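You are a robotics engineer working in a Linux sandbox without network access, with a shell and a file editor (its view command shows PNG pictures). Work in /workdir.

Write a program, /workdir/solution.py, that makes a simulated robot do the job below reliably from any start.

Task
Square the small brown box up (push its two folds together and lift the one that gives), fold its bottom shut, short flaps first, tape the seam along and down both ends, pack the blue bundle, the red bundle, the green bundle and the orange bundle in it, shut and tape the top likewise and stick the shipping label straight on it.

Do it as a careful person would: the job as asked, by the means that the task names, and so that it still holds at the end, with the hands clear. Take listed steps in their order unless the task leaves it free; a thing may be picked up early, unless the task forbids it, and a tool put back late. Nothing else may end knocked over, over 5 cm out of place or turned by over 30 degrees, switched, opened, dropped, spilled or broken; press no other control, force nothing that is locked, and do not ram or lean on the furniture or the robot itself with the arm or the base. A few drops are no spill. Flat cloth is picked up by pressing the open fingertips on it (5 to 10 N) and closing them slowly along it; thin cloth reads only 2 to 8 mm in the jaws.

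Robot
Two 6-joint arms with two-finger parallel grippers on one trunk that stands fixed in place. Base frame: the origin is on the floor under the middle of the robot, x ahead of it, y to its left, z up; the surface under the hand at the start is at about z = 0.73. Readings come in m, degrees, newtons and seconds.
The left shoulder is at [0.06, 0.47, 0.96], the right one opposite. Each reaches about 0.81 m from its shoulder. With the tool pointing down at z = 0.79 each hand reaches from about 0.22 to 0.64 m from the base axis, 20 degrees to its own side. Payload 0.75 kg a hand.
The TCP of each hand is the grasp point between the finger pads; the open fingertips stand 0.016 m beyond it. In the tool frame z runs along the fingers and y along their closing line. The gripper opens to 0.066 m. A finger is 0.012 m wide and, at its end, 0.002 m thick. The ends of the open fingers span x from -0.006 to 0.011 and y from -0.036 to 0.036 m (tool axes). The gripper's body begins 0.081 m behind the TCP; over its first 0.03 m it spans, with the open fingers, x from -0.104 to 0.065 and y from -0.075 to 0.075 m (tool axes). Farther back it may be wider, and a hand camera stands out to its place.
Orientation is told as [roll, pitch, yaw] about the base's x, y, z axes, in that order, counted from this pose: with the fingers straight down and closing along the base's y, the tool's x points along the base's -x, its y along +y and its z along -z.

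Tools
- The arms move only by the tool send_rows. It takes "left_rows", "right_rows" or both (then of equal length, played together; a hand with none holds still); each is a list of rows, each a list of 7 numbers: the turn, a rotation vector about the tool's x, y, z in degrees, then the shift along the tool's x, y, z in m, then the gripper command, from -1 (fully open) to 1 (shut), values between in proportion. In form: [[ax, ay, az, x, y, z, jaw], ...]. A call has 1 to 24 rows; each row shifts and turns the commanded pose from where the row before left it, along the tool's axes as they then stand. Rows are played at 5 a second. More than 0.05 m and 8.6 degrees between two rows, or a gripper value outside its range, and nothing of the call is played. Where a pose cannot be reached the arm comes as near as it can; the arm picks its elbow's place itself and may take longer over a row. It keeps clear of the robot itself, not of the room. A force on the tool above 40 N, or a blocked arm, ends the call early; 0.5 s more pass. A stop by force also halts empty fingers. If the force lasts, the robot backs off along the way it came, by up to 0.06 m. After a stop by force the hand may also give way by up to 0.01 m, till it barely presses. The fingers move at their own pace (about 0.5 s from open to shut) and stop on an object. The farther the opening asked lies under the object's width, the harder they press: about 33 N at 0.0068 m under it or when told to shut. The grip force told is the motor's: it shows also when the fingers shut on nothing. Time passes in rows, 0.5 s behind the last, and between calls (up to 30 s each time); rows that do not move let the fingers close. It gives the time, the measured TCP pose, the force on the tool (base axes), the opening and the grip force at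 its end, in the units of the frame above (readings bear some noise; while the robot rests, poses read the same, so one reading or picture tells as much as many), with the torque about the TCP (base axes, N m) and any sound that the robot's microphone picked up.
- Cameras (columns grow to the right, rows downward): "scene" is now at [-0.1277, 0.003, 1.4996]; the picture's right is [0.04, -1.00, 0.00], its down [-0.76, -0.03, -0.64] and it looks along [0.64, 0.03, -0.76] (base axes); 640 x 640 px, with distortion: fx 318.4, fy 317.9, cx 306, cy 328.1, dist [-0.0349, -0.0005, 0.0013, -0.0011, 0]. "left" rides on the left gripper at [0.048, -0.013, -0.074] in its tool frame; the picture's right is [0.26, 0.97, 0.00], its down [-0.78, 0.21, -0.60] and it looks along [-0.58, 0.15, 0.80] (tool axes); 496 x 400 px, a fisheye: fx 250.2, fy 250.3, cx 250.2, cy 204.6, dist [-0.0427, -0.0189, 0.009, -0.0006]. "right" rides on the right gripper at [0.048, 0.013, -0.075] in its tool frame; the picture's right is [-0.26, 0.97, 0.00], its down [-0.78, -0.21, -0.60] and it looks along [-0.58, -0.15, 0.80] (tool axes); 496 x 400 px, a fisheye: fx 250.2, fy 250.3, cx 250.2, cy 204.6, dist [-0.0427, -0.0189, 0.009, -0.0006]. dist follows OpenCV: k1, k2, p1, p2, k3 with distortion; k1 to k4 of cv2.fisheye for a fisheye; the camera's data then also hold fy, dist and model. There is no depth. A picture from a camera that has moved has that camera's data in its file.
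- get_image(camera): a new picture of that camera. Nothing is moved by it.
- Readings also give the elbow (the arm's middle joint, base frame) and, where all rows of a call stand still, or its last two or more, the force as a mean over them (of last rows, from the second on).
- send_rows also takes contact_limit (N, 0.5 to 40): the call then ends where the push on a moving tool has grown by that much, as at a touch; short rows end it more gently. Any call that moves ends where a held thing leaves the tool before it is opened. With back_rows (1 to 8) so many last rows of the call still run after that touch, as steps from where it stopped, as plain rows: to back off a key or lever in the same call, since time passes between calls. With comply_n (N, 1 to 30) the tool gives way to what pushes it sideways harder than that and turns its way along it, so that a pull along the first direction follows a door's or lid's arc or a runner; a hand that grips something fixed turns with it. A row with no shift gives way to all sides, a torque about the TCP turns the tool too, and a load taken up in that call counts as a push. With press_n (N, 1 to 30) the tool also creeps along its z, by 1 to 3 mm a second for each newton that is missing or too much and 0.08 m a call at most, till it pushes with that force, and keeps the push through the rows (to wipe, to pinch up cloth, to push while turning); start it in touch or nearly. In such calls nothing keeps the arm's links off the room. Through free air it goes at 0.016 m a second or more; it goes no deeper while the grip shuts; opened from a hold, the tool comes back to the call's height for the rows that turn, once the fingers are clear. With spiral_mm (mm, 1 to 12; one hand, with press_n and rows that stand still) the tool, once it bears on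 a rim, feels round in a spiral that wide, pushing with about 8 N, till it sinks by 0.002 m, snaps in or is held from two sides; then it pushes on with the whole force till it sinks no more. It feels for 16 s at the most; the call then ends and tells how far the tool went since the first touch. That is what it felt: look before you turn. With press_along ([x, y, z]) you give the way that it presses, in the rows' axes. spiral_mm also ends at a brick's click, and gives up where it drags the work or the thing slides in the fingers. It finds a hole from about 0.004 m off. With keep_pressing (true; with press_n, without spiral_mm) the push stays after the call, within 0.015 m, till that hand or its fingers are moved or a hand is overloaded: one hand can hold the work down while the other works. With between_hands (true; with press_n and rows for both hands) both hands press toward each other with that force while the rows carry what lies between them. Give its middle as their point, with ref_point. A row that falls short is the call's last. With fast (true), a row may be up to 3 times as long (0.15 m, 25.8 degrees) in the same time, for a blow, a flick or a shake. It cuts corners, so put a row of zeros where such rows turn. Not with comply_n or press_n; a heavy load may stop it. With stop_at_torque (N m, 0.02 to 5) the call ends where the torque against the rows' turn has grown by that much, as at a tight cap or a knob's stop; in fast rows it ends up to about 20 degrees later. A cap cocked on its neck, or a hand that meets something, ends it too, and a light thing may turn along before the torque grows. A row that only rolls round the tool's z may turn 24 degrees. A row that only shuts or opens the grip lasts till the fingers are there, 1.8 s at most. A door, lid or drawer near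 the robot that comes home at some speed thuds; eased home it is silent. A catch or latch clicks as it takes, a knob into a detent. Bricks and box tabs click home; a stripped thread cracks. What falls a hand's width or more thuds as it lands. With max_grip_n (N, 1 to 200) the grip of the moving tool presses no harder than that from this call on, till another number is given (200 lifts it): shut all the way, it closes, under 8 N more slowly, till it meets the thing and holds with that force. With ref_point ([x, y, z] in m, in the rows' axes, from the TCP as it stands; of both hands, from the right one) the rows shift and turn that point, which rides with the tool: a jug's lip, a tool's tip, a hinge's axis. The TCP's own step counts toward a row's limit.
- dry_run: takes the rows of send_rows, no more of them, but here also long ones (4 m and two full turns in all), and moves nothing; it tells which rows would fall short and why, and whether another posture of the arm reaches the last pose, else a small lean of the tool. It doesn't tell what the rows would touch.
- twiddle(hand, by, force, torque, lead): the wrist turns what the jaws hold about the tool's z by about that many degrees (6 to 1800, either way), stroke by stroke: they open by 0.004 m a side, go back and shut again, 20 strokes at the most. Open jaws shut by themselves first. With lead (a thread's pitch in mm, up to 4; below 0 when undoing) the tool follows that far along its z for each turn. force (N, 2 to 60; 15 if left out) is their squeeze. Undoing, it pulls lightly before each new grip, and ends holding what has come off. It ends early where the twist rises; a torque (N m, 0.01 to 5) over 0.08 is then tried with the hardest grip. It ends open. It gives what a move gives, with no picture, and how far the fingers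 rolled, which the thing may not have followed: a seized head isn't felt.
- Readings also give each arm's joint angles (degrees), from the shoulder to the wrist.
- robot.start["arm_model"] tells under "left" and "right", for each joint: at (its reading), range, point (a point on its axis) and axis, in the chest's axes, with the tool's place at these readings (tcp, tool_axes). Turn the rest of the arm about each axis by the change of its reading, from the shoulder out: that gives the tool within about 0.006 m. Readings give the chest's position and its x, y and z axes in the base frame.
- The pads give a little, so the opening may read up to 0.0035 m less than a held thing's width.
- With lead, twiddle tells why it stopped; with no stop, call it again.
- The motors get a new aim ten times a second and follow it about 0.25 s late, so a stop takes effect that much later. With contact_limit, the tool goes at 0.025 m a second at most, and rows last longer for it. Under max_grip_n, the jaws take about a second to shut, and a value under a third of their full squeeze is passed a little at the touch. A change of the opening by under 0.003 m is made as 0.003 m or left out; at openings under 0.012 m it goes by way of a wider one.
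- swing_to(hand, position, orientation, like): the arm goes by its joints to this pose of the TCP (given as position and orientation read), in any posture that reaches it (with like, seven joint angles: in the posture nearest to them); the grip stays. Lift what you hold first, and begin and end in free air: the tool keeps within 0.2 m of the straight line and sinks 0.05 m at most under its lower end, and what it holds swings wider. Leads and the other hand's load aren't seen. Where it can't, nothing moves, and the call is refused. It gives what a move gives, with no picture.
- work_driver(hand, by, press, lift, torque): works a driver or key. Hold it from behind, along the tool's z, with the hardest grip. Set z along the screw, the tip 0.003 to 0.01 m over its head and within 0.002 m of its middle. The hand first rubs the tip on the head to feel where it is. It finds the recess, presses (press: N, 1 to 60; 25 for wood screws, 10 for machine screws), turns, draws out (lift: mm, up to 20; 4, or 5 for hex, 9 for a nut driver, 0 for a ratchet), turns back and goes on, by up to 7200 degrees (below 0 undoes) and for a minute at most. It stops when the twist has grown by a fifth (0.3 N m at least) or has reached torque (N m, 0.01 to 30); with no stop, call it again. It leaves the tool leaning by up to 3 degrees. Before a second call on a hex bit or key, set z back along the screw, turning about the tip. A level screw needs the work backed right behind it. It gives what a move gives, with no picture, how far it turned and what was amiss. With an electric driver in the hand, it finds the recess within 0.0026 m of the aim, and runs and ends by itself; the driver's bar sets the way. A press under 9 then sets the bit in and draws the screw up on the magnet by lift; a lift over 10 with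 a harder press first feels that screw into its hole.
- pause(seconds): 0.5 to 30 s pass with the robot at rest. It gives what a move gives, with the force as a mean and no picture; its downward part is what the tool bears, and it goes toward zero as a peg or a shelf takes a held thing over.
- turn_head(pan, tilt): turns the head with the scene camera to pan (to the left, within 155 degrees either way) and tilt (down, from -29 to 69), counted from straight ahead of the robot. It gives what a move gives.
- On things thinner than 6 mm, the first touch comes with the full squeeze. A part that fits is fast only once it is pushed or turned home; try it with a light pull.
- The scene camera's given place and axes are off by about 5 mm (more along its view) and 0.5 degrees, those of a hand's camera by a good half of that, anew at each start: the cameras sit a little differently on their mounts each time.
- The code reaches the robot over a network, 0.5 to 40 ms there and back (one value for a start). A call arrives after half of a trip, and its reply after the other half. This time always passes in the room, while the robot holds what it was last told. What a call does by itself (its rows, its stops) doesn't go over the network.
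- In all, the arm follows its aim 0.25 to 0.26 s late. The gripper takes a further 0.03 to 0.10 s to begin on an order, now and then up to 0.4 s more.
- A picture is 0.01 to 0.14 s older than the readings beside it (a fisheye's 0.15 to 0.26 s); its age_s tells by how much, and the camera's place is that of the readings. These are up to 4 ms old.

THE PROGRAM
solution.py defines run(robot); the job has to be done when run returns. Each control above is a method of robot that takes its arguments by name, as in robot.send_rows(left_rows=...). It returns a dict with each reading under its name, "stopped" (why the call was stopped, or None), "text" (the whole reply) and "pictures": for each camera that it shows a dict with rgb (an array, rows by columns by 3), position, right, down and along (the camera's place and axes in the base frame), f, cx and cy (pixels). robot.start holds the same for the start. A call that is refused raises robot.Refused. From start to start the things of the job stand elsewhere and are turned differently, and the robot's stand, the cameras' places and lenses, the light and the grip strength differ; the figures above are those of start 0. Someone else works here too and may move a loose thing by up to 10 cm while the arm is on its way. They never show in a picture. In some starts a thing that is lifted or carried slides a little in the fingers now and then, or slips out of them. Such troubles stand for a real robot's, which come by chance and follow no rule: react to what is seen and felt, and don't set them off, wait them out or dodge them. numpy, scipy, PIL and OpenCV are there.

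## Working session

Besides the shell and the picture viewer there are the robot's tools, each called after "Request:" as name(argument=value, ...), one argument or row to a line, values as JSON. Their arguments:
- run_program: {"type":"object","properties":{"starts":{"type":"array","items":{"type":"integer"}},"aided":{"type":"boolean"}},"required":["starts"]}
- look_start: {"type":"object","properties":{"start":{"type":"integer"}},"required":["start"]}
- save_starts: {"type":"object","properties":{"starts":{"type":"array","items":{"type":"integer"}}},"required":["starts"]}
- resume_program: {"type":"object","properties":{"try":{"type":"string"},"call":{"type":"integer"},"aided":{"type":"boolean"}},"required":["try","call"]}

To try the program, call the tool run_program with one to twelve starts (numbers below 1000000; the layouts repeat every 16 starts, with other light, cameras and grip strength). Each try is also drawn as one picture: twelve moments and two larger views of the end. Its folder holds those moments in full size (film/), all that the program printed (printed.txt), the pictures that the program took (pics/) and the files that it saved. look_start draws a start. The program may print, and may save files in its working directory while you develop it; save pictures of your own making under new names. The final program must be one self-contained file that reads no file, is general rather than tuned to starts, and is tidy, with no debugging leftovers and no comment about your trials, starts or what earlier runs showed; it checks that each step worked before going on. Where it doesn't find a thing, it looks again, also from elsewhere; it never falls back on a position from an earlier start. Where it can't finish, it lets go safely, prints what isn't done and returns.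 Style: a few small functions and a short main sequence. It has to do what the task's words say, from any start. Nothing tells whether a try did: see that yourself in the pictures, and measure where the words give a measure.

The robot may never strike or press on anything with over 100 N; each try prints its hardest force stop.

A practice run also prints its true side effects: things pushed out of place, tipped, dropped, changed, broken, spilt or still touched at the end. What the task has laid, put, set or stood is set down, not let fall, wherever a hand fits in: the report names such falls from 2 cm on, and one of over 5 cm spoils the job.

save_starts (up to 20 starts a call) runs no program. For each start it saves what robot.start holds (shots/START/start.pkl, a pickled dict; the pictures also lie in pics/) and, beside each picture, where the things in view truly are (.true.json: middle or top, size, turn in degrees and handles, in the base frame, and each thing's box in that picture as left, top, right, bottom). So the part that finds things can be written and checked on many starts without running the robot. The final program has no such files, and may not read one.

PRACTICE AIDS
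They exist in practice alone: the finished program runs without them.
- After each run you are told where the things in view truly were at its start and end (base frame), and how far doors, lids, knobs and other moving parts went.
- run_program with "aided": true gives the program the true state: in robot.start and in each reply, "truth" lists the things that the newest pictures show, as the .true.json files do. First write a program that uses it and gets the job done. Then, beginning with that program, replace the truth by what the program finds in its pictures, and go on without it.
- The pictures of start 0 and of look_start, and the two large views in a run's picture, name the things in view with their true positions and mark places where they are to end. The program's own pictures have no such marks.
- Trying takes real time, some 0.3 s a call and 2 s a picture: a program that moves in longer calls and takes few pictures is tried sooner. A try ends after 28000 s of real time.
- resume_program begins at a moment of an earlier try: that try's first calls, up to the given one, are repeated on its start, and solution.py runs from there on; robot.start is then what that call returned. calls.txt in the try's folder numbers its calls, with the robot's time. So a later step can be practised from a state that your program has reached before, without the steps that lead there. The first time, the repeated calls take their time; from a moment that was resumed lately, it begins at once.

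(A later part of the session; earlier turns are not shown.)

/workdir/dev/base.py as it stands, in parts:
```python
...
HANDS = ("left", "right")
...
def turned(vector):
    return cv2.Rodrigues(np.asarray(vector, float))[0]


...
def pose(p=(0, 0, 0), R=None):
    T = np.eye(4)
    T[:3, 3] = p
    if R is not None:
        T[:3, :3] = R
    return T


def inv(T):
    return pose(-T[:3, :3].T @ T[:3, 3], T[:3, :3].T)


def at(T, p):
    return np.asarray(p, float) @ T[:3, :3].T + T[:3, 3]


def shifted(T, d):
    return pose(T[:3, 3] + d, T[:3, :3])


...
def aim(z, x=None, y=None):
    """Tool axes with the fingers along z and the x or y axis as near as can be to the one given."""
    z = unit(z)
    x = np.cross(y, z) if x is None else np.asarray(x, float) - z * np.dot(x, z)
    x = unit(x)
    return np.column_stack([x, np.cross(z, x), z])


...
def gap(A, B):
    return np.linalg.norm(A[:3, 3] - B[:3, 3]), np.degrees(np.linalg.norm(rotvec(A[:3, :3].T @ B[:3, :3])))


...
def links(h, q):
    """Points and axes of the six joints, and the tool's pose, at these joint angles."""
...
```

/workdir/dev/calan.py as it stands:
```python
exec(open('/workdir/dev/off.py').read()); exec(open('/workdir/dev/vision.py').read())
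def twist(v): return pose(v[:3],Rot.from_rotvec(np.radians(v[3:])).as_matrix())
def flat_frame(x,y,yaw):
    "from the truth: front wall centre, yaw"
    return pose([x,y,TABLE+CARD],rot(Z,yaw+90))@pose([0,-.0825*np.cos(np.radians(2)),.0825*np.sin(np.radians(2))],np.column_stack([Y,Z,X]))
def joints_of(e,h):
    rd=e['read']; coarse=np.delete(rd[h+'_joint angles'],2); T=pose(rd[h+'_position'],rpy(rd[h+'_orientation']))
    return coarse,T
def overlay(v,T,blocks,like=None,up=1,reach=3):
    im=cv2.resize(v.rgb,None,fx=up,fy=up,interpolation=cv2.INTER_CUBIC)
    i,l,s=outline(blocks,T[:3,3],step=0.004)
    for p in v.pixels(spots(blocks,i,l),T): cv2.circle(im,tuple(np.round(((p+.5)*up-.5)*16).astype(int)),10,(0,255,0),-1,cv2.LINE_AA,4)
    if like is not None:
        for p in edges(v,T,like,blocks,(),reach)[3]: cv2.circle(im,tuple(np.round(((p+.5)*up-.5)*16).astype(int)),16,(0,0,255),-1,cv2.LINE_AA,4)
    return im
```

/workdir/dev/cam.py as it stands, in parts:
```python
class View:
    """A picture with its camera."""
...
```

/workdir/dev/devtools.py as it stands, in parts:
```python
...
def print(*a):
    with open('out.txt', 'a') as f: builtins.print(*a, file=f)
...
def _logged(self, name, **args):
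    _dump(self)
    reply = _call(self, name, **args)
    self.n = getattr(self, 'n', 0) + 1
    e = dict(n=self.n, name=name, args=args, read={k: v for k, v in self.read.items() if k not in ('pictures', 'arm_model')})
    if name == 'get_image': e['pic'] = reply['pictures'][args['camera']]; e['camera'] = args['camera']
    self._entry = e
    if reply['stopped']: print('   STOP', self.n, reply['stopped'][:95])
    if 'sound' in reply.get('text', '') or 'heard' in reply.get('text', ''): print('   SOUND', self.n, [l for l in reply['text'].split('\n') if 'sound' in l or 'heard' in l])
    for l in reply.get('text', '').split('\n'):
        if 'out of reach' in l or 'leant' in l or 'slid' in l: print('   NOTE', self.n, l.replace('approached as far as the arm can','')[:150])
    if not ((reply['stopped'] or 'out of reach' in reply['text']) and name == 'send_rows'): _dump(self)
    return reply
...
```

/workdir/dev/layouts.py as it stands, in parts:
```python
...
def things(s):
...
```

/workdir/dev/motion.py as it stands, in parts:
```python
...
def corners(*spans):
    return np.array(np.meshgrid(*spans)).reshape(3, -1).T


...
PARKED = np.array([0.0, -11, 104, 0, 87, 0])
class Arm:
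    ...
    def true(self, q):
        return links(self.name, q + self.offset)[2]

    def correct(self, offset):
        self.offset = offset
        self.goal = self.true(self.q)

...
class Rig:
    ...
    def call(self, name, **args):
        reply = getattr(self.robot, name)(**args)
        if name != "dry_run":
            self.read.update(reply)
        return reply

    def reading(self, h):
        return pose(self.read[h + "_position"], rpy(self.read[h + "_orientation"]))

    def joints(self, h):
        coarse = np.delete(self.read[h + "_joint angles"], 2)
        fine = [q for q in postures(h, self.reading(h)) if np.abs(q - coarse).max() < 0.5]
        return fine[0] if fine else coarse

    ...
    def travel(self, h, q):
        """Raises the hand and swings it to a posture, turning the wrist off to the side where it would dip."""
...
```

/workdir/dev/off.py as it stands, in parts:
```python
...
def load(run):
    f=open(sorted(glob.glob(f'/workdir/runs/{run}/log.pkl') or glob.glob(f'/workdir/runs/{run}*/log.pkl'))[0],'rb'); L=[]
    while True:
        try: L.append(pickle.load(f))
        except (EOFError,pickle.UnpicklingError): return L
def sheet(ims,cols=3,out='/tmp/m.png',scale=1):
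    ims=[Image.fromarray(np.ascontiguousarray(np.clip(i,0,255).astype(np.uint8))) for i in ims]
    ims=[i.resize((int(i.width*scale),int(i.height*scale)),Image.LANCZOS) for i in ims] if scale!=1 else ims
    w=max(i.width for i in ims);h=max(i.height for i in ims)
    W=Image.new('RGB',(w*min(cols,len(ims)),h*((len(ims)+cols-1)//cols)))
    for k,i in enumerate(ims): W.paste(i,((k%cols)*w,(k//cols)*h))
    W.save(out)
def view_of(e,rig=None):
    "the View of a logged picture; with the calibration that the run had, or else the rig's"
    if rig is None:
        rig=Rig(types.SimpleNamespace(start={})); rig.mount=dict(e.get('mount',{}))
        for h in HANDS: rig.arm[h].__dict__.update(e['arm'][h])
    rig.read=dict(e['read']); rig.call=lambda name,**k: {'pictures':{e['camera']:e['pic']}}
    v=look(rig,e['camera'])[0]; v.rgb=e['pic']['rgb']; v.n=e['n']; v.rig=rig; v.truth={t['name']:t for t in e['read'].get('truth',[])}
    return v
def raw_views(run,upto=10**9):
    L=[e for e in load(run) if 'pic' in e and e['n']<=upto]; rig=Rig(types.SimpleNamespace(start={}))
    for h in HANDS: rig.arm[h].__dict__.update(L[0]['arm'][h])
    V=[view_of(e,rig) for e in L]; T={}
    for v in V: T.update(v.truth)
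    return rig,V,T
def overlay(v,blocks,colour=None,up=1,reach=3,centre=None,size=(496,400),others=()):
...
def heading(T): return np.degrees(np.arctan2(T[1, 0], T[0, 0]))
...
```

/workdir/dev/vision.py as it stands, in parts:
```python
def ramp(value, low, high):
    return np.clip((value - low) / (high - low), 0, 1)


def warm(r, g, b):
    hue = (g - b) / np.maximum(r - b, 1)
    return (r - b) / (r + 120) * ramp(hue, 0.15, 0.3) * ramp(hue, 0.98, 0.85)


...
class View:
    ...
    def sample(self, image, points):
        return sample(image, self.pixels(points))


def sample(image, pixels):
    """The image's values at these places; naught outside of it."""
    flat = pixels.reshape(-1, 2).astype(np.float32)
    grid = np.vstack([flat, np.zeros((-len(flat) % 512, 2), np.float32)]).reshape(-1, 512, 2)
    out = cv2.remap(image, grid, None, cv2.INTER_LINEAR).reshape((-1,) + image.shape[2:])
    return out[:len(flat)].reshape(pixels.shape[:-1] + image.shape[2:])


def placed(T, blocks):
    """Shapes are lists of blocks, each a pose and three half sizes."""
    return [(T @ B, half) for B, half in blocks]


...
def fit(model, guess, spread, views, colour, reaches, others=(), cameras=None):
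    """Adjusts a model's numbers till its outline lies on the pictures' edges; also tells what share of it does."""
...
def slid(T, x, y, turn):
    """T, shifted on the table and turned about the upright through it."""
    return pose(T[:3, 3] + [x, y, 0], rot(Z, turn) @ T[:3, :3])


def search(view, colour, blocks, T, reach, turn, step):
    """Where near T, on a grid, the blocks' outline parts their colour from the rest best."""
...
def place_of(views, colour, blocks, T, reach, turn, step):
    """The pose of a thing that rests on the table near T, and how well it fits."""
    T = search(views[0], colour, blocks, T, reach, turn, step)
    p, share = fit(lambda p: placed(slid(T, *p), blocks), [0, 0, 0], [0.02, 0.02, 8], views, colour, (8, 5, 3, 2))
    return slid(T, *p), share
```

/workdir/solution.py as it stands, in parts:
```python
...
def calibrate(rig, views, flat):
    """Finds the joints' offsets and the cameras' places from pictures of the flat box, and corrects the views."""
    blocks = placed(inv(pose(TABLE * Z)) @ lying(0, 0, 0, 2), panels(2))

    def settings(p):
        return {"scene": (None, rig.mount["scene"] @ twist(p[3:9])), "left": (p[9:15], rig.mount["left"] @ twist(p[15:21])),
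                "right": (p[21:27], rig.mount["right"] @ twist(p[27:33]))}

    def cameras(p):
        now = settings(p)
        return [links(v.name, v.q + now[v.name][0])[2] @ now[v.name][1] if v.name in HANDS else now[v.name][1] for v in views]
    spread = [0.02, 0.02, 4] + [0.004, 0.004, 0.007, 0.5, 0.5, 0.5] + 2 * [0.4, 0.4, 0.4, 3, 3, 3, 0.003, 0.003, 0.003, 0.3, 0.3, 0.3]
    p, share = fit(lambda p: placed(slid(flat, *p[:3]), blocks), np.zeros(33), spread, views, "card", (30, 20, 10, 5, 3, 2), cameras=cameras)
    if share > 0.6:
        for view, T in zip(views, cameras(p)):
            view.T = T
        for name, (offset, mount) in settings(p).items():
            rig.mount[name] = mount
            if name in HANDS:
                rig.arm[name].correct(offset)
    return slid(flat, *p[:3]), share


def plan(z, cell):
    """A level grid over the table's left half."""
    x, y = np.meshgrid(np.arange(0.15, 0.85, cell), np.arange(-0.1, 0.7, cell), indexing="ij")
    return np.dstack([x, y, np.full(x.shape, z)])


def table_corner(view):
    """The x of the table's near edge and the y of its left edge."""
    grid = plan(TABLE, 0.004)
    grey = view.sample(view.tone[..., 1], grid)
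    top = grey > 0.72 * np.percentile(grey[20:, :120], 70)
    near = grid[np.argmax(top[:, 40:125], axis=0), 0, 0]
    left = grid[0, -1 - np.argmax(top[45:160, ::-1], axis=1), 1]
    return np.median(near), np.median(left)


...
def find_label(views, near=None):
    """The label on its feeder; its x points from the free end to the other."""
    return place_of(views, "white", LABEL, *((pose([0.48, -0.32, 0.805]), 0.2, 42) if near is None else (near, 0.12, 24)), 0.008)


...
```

```bash
cd /workdir; cp dev/steps.py dev/old/steps_old.py; cp dev/find.py dev/old/find_old.py; cp dev/devtools.py dev/old/devtools_old.py; cp dev/dev2.py dev/old/
mkdir -p dev/exp; mv dev/e[0-9]*.py dev/explore1.py dev/exp/; mv dev/cam.py dev/calan.py dev/box.py dev/t_kin.py dev/turn_ok.py dev/dev2.py dev/old/ 2>/dev/null
cat > dev/find.py <<'E'


TABLE, CARD, FLAP = 0.73, 0.0035, 0.082
HALF, HINGE = np.array([0.11, 0.0825]), (0.057, 0.061)
SHORT, LONG = 0, 1
LID, FOLD = HINGE[LONG] + CARD / 2, HALF.sum()
BUNDLE = np.array([0.147, 0.037, 0.1])
COLOURS = ("blue", "red", "green", "orange")
LABEL = [(pose(), np.array([0.057, 0.038, 0.0003]))]
FEEDER = [(pose([0.028, 0, -0.0375]), np.array([0.061, 0.06, 0.0375]))] + LABEL
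HANDLE = [(pose([-0.09, -0.017, 0]), np.array([0.063, 0.011, 0.016]))]
HUB = [(pose([0.04, 0.01, 0.025], rot(Z, a)), np.array([0.037, 0.0066, 0.001])) for a in range(0, 180, 20)]
GUN = HANDLE + [(pose([0.04, 0.01, 0]), np.array([0.052, 0.052, 0.029])), (pose([0.075, -0.035, 0]), np.array([0.079, 0.028, 0.029]))]
SURVEY = np.array([[-4, -29, 142, 64, 60, 48], [54, 11, 88, 0, 49, -30], [76, 22, 70, -24, 94, 33], [8, 31, 57, 30, 107, -42], PARKED], float)
OVER_BUNDLES = np.array([[-11, -2, 100, 30, 79, -102], [30, 23, 65, -9, 95, -60], [49, 36, 43, -27, 113, 128], PARKED], float)


def panels(opening, upper, lower):
    """The box's walls and flaps as blocks in its own frame."""
    slant, blocks = rot(Z, opening) @ X, []
    for i, (kind, side) in enumerate(((SHORT, 1), (SHORT, -1), (LONG, 1), (LONG, -1))):
        run, centre = ((slant, HALF[0] * X), (-X, HALF[1] * slant))[kind]
        R = aim(Z, y=side * np.cross(run, Z))
        middle = side * centre + R[:, 1] * CARD / 2
        blocks.append((pose(middle, R), np.array([HALF[1 - kind], CARD / 2, HINGE[kind]])))
        for end, flaps in ((1, upper), (-1, lower)):
            F = R @ rot(X, end * flaps[i])
            blocks.append((pose(middle + end * (HINGE[kind] * Z + FLAP / 2 * F[:, 2]), F), np.array([HALF[1 - kind] - 0.002, CARD / 2, FLAP / 2])))
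    return blocks


class Box:
    """The box at rest on the table: the angle between its walls and those of its flaps, in the order +x, -x, +y, -y.

    Its x runs along the seam to the left, its z through the upper end, which faces the robot while the box lies."""

    def __init__(self, T, opening=90.0, upper=(0,) * 4, lower=(0,) * 4):
        self.opening, self.upper, self.lower = opening, np.array(upper, float), np.array(lower, float)
        self.shape = panels(opening, self.upper, self.lower)
        self.T = shifted(T, (TABLE - min(B[2, 3] - np.abs(B[2, :3]) @ half for B, half in placed(T, self.shape))) * Z)
        self.blocks = placed(self.T, self.shape)

    def but(self, **changes):
        return Box(**{"T": self.T, "opening": self.opening, "upper": self.upper, "lower": self.lower, **changes})


def lying(x, y, az=90):
    return pose([x, y, TABLE], rot(Z, az) @ rot(X, -90))


def look(rig, *cameras):
    rig.call("pause", seconds=0.5)
    views = [View(name, rig.call("get_image", camera=name)["pictures"][name]) for name in cameras]
    for view in views:
        if view.name in HANDS:
            view.q = rig.joints(view.name)
            view.T = rig.pose(view.name) @ rig.mount.setdefault(view.name, inv(rig.reading(view.name)) @ view.T)
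        else:
            view.T = rig.mount.setdefault(view.name, view.T)
    return views


def survey(rig, h, stations):
    views = []
    for q in stations:
        rig.travel(h, q)
        views += look(rig, h)
    return views


def twist(v):
    return pose(v[:3], turned(np.radians(v[3:])))


def find_box(views, box, reach=0.12, turn=24):
    """The box as it is seen round about where it is thought to be, and what share of its outline fits."""
    def adjusted(T):
        def changed(p):
            return Box(slid(T, *p[:3]), box.opening + p[3], box.upper + p[4:], box.lower)
        spread = [0.02, 0.02, 8] + [1e-3 if box.opening < 5 else 5] * 5
        p, share = fit(lambda p: changed(p).blocks, np.zeros(8), spread, views, "card", (8, 5, 3, 2))
        return changed(p), share
    return max(map(adjusted, (box.T, search(views[0], "card", box.shape, box.T, reach, turn, 0.012))), key=lambda found: found[1])


def calibrate(rig, views, box):
    """Finds the joints' offsets and the cameras' places from pictures of the flat box, and corrects the views."""
    def settings(p):
        return {"scene": (None, rig.mount["scene"] @ twist(p[3:9])), "left": (p[9:15], rig.mount["left"] @ twist(p[15:21])),
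                "right": (p[21:27], rig.mount["right"] @ twist(p[27:33]))}

    def cameras(p):
        now = settings(p)
        return [links(v.name, v.q + now[v.name][0])[2] @ now[v.name][1] if v.name in HANDS else now[v.name][1] for v in views]
    spread = [0.02, 0.02, 4] + [0.004, 0.004, 0.007, 0.5, 0.5, 0.5] + 2 * [1.5, 0.6, 0.6, 4, 3, 4, 0.003, 0.003, 0.003, 0.3, 0.3, 0.3]
    p, share = fit(lambda p: placed(slid(box.T, *p[:3]), box.shape), np.zeros(33), spread, views, "card", (30, 20, 10, 5, 3, 2), cameras=cameras)
    if share < 0.6:
        return None
    for view, T in zip(views, cameras(p)):
        view.T = T
    for name, (offset, mount) in settings(p).items():
        rig.mount[name] = mount
        if name in HANDS:
            rig.arm[name].correct(offset)
    return box.but(T=slid(box.T, *p[:3]))


def plan(z, cell):
    """A level grid over the table's left half."""
    x, y = np.meshgrid(np.arange(0.15, 0.85, cell), np.arange(-0.1, 0.7, cell), indexing="ij")
    return np.dstack([x, y, np.full(x.shape, z)])


def table_corner(view):
    """The x of the table's near edge and the y of its left edge."""
    grid = plan(TABLE, 0.004)
    grey = view.sample(view.tone[..., 1], grid)
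    top = grey > 0.72 * np.percentile(grey[20:, :120], 70)
    near = grid[np.argmax(top[:, 40:125], axis=0), 0, 0]
    left = grid[0, -1 - np.argmax(top[45:160, ::-1], axis=1), 1]
    return np.median(near), np.median(left)


def wires(views):
    """How much of the bindings' fine dark pattern the views show at the height of the bundles' tops."""
    grid, found, told = plan(TABLE + BUNDLE[2], 0.002), 0, 0.1
    for view in views:
        tone = view.sample(view.tone, grid)
        grey = tone.max(axis=2)
        paper = cv2.morphologyEx(grey, cv2.MORPH_CLOSE, np.ones((5, 5)))
        seen = view.sample(cv2.erode(cv2.dilate(view.tone.max(axis=2), np.ones((9, 9))), np.ones((13, 13))), grid) > 80
        trust = seen * ((view.T[2, 3] - grid[..., 2]) / np.linalg.norm(grid - view.T[:3, 3], axis=2)) ** 3
        found = found + trust * ramp((paper - grey) / (paper + 20), 0.01, 0.12) * ramp(tone.min(axis=2) / (grey + 1), 0.65, 0.8) * (paper > 90)
        told = told + trust
    return (found / told).astype(np.float32)


def frame(half, step):
    """Points just inside of a rectangle and just outside of it."""
    ticks = np.array([[a, b] for t in np.linspace(-0.85, 0.85, 5) for a, b in ((t, 1), (t, -1), (1, t), (-1, t))])
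    return np.array([ticks * (half - step), ticks * (half + step)])


def likely_bundles(views, pattern, middle, reach, turns, step):
    """For each colour the best score on a grid of poses, and that pose."""
    ticks = np.arange(-reach, reach + step / 2, step)
    places, pattern = middle + corners(ticks, ticks, 0), cv2.GaussianBlur(pattern, (0, 0), step / 0.004)
    colours = [np.dstack([view.like(colour) for colour in COLOURS]) for view in views]
    face = np.insert(frame(BUNDLE[::2] / 2, max(step, 0.004)), 1, 0, axis=2)
    rows, rim = corners(np.linspace(-0.07, 0.07, 15), (-0.012, 0, 0.012), 0), np.insert(frame(BUNDLE[:2] / 2, 0.003 + step / 2)[1], 2, 0, axis=1)
    scores = []
    for R in (rot(Z, turn) for turn in turns):
        on, off = (sample(pattern, ((places[:, None] + p @ R.T)[..., 1::-1] - [-0.1, 0.15]) / 0.002).mean(axis=1) for p in (rows, rim))
        covers = 0
        for view, like in zip(views, colours):
            near = places + np.sign((view.T[:3, 3] - places) @ R[:, 1])[:, None] * R[:, 1] * BUNDLE[1] / 2
            covers = covers + np.tanh(3 * -np.diff(view.sample(like, near[:, None, None] + face @ R.T), axis=1)[:, 0]).mean(axis=1)
        scores.append((0.15 + on - 0.7 * off)[:, None] * np.maximum(covers / len(views) + 0.05, 0))
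    best = [np.unravel_index(s.argmax(), s.shape) + (s.max(),) for s in np.moveaxis(scores, 2, 0)]
    return {colour: (pose(places[j], rot(Z, turns[i])), score) for colour, (i, j, score) in zip(COLOURS, best)}


def bundle_near(views, pattern, colour, T):
    for reach, turn, step in ((0.02, 3, 0.004), (0.0045, 1, 0.0015)):
        T, score = likely_bundles(views, pattern, T[:3, 3], reach, heading(T) + turn * np.arange(-4, 5), step)[colour]
    return T, score


def find_bundles(views, colours):
    """The poses of these bundles, where they stand on the table, each with its score."""
    pattern = wires(views)
    rough = likely_bundles(views, pattern, np.array([0.5, 0.3, TABLE + BUNDLE[2] / 2]), 0.3, np.arange(0, 180, 12), 0.012)
    return {colour: bundle_near(views, pattern, colour, rough[colour][0]) for colour in colours}


def find_label(views, near=None):
    """The label on its feeder; its x points from the free end to the other."""
    return place_of(views, "white", LABEL, *((pose([0.48, -0.32, 0.805]), 0.2, 42) if near is None else (near, 0.12, 24)), 0.008)


def find_gun(views, near=None):
    return place_of(views, "red", HANDLE + HUB, *((pose([0.46, -0.45, 0.759]), 0.2, 60) if near is None else (near, 0.12, 30)), 0.008)
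E
python3 - <<'E'
exec(open('/workdir/dev/off.py').read())
for s in (0,3,10,11,12,25):
    rig,V,T=raw_views(f'068_start{s}')
    t=time.time(); b,sh=find_box([V[0]],Box(lying(.43,-.05),2),0.2,42); t1=time.time()
    c=calibrate(rig,V,b); t2=time.time()
    tb=T['small brown box']; true=pose(tb['centre'],rot(Z,tb['yaw']+180)); true=at(true,[-.0825,0,0])
    b2,sh2=find_box([V[-1]],c)
    print(s,round(sh,2),np.round((b.T[:2,3]-true[:2])*1000),np.round((c.T[:2,3]-true[:2])*1000),round(heading(c.T)-tb['yaw']-180,1),round(sh2,2),np.round(gap(b2.T,c.T),4),round(t1-t,1),round(t2-t1,1), c.T[2,3])
E
```

```text
0 0.93 [-11.   9.] [-8.  0.] -0.3 0.93 [0.0003 0.0823] 0.3 0.8 0.736379208387082
3 0.87 [ 1. -7.] [0. 1.] -0.1 0.86 [0.     0.1411] 0.3 0.8 0.7363792088847819
10 0.4 [-6. -3.] [-4.  1.] 0.3 0.41 [0.0007 0.397 ] 0.3 0.8 0.7363792077596919
11 1.0 [-3.  1.] [ 3. -2.] 0.2 1.0 [0.0001 0.0709] 0.3 0.8 0.736379209349477
12 0.97 [1. 9.] [1. 2.] 0.4 0.96 [0.0001 0.0611] 0.2 0.8 0.736379207682563
25 0.71 [-7. -7.] [3. 1.] 0.1 0.7 [0.0004 0.1847] 0.2 0.8 0.7363792069287788
```

```bash
cd /workdir; python3 - <<'E'
exec(open('/workdir/dev/off.py').read())
ims=[]
for s in (10,25,3):
    rig,V,T=raw_views(f'068_start{s}')
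    b,sh=find_box([V[0]],Box(lying(.43,-.05),2),0.2,42); c=calibrate(rig,V,b); v=V[-1]
    ims.append(overlay(v,c.blocks,'card',up=2.2,centre=[.45,0,.75],size=(640,360)))
    v.rgb=np.dstack([v.like('card')*255]*3).astype(np.uint8); ims.append(overlay(v,[],up=2.2,centre=[.45,0,.75],size=(640,360)))
    print(s,v.sample(v.tone,at(c.T,[[0.1,0,0.03],[-.1,0,-.1],[0,0,-.17],[-.21,0,.1],[0,0,.165]])).round().tolist())
sheet(ims,2)
E
```

```text
10 [[254.0, 254.0, 204.0], [255.0, 255.0, 221.0], [255.0, 255.0, 255.0], [254.0, 254.0, 254.0], [81.0, 69.0, 59.0]]
25 [[254.0, 247.0, 186.0], [255.0, 249.0, 190.0], [255.0, 255.0, 254.0], [255.0, 255.0, 253.0], [255.0, 255.0, 255.0]]
3 [[241.0, 197.0, 140.0], [250.0, 215.0, 158.0], [240.0, 229.0, 215.0], [242.0, 227.0, 197.0], [251.0, 245.0, 231.0]]
```

View /tmp/m.png

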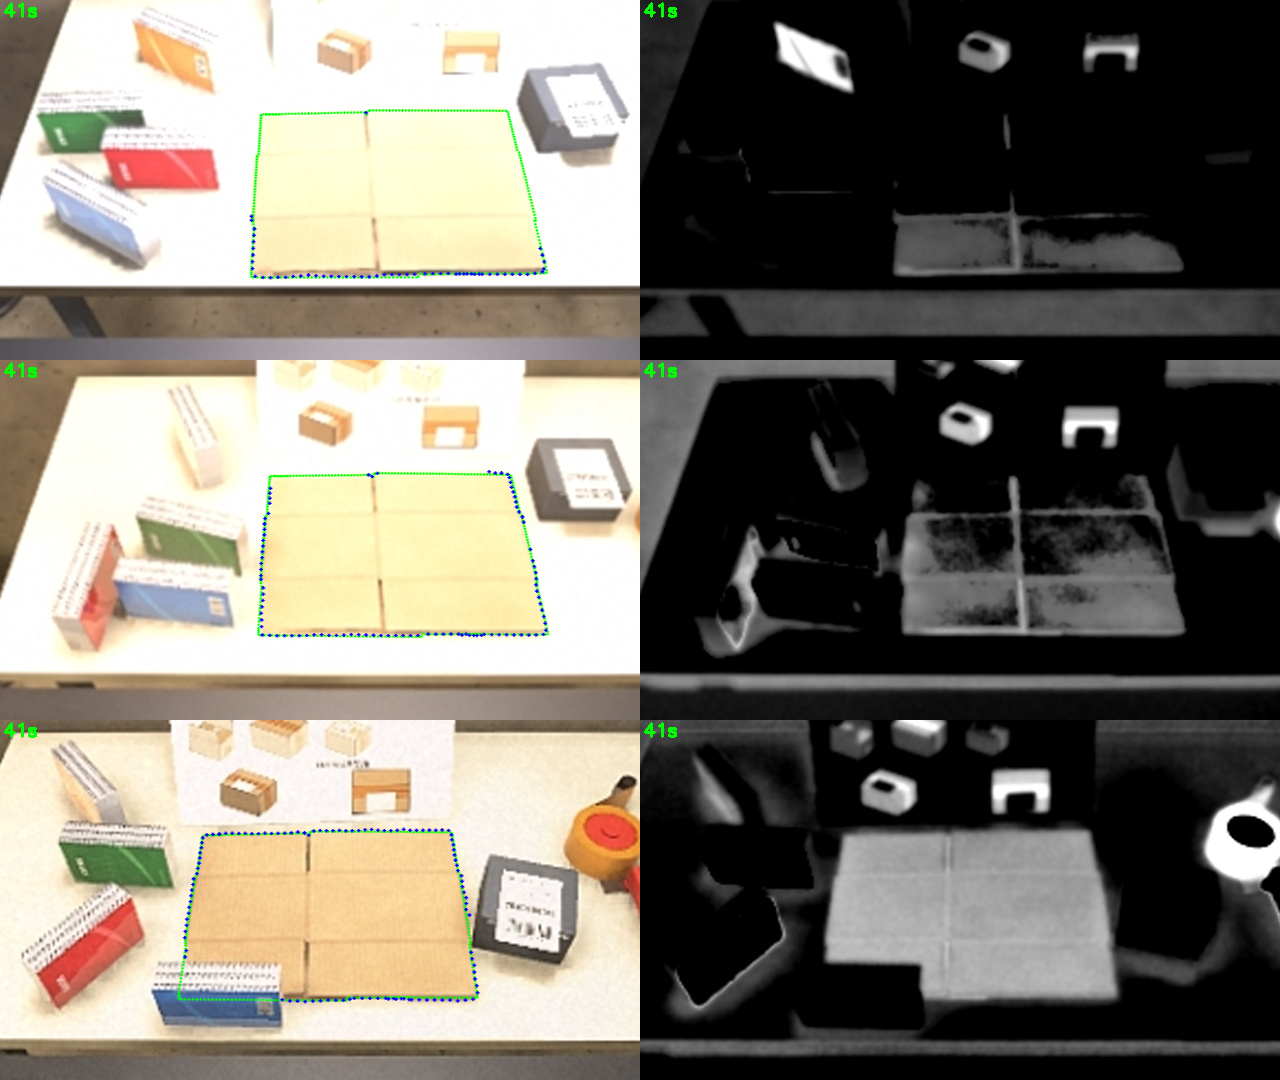

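```bash
cd /workdir; python3 - <<'E'
s=open('dev/vision.py').read()
s=s.replace("""    return (r - b) / (r + 120) * ramp(hue, 0.15, 0.3) * ramp(hue, 0.98, 0.85)""","""    return (r - b) / (r + 120) * ramp(hue, 0.15, 0.3) * ramp(hue, 1.3, 1.05) * (1 + ramp(g, 225, 255))""")
open('dev/vision.py','w').write(s)
E
python3 - <<'E'
exec(open('/workdir/dev/off.py').read())
exec(open('/workdir/dev/layouts.py').read().split("if __name__")[0])
for s in (0,3,10,11,12,25):
    rig,V,T=raw_views(f'068_start{s}')
    b,sh=find_box([V[0]],Box(lying(.43,-.05),2),0.2,42); c=calibrate(rig,V,b)
    tb=T['small brown box']; true=at(pose(tb['centre'],rot(Z,tb['yaw']+180)),[-.0825,0,0])
    b2,sh2=find_box([V[-1]],c)
    print(s,round(sh,2),np.round((b.T[:2,3]-true[:2])*1000),np.round((c.T[:2,3]-true[:2])*1000),round(heading(c.T)-tb['yaw']-180,1),round(sh2,2),np.round(gap(b2.T,c.T),4))
out=[]
for s in range(32):
    st=pickle.load(open(f'shots/{s}/start.pkl','rb')); v=View('scene',st['pictures']['scene']); tb=things(s).get('small brown box')
    b,sh=find_box([v],Box(lying(.43,-.05),2),0.2,42)
    if tb: true=at(pose(tb['centre'],rot(Z,tb['yaw']+180)),[-.0825,0,0]); out.append(f"{s}:{sh:.2f} {np.linalg.norm(b.T[:2,3]-true[:2])*1000:.0f}mm")
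print(' | '.join(out))
E
```

```text
0 0.93 [-11.   9.] [-8.  0.] -0.3 0.94 [0.0005 0.1188]
3 0.87 [ 1. -7.] [1. 1.] -0.0 0.86 [0.0001 0.1494]
10 1.0 [-2. -1.] [-4.  1.] 0.3 0.96 [0.     0.0778]
11 1.0 [-3.  1.] [ 3. -2.] 0.2 1.0 [0.0001 0.0643]
12 0.97 [1. 9.] [1. 2.] 0.4 0.97 [0.0001 0.0558]
25 1.0 [-6. -7.] [3. 2.] 0.2 1.0 [0.0003 0.2106]
0:0.93 14mm | 1:1.00 9mm | 2:0.97 7mm | 3:0.88 7mm | 4:1.00 8mm | 5:0.97 3mm | 6:0.99 3mm | 7:0.95 5mm | 8:0.93 1mm | 9:0.98 11mm | 10:0.87 4mm | 11:0.85 3mm | 12:0.96 10mm | 13:0.98 4mm | 14:1.00 1mm | 15:1.00 9mm | 16:0.92 4mm | 17:1.00 4mm | 18:1.00 11mm | 19:0.84 15mm | 20:1.00 7mm | 21:0.98 4mm | 22:1.00 13mm | 23:0.92 2mm | 24:0.93 5mm | 25:0.93 8mm | 26:1.00 11mm | 27:0.93 4mm | 28:0.97 7mm | 29:1.00 12mm | 30:1.00 7mm | 31:1.00 11mm
```

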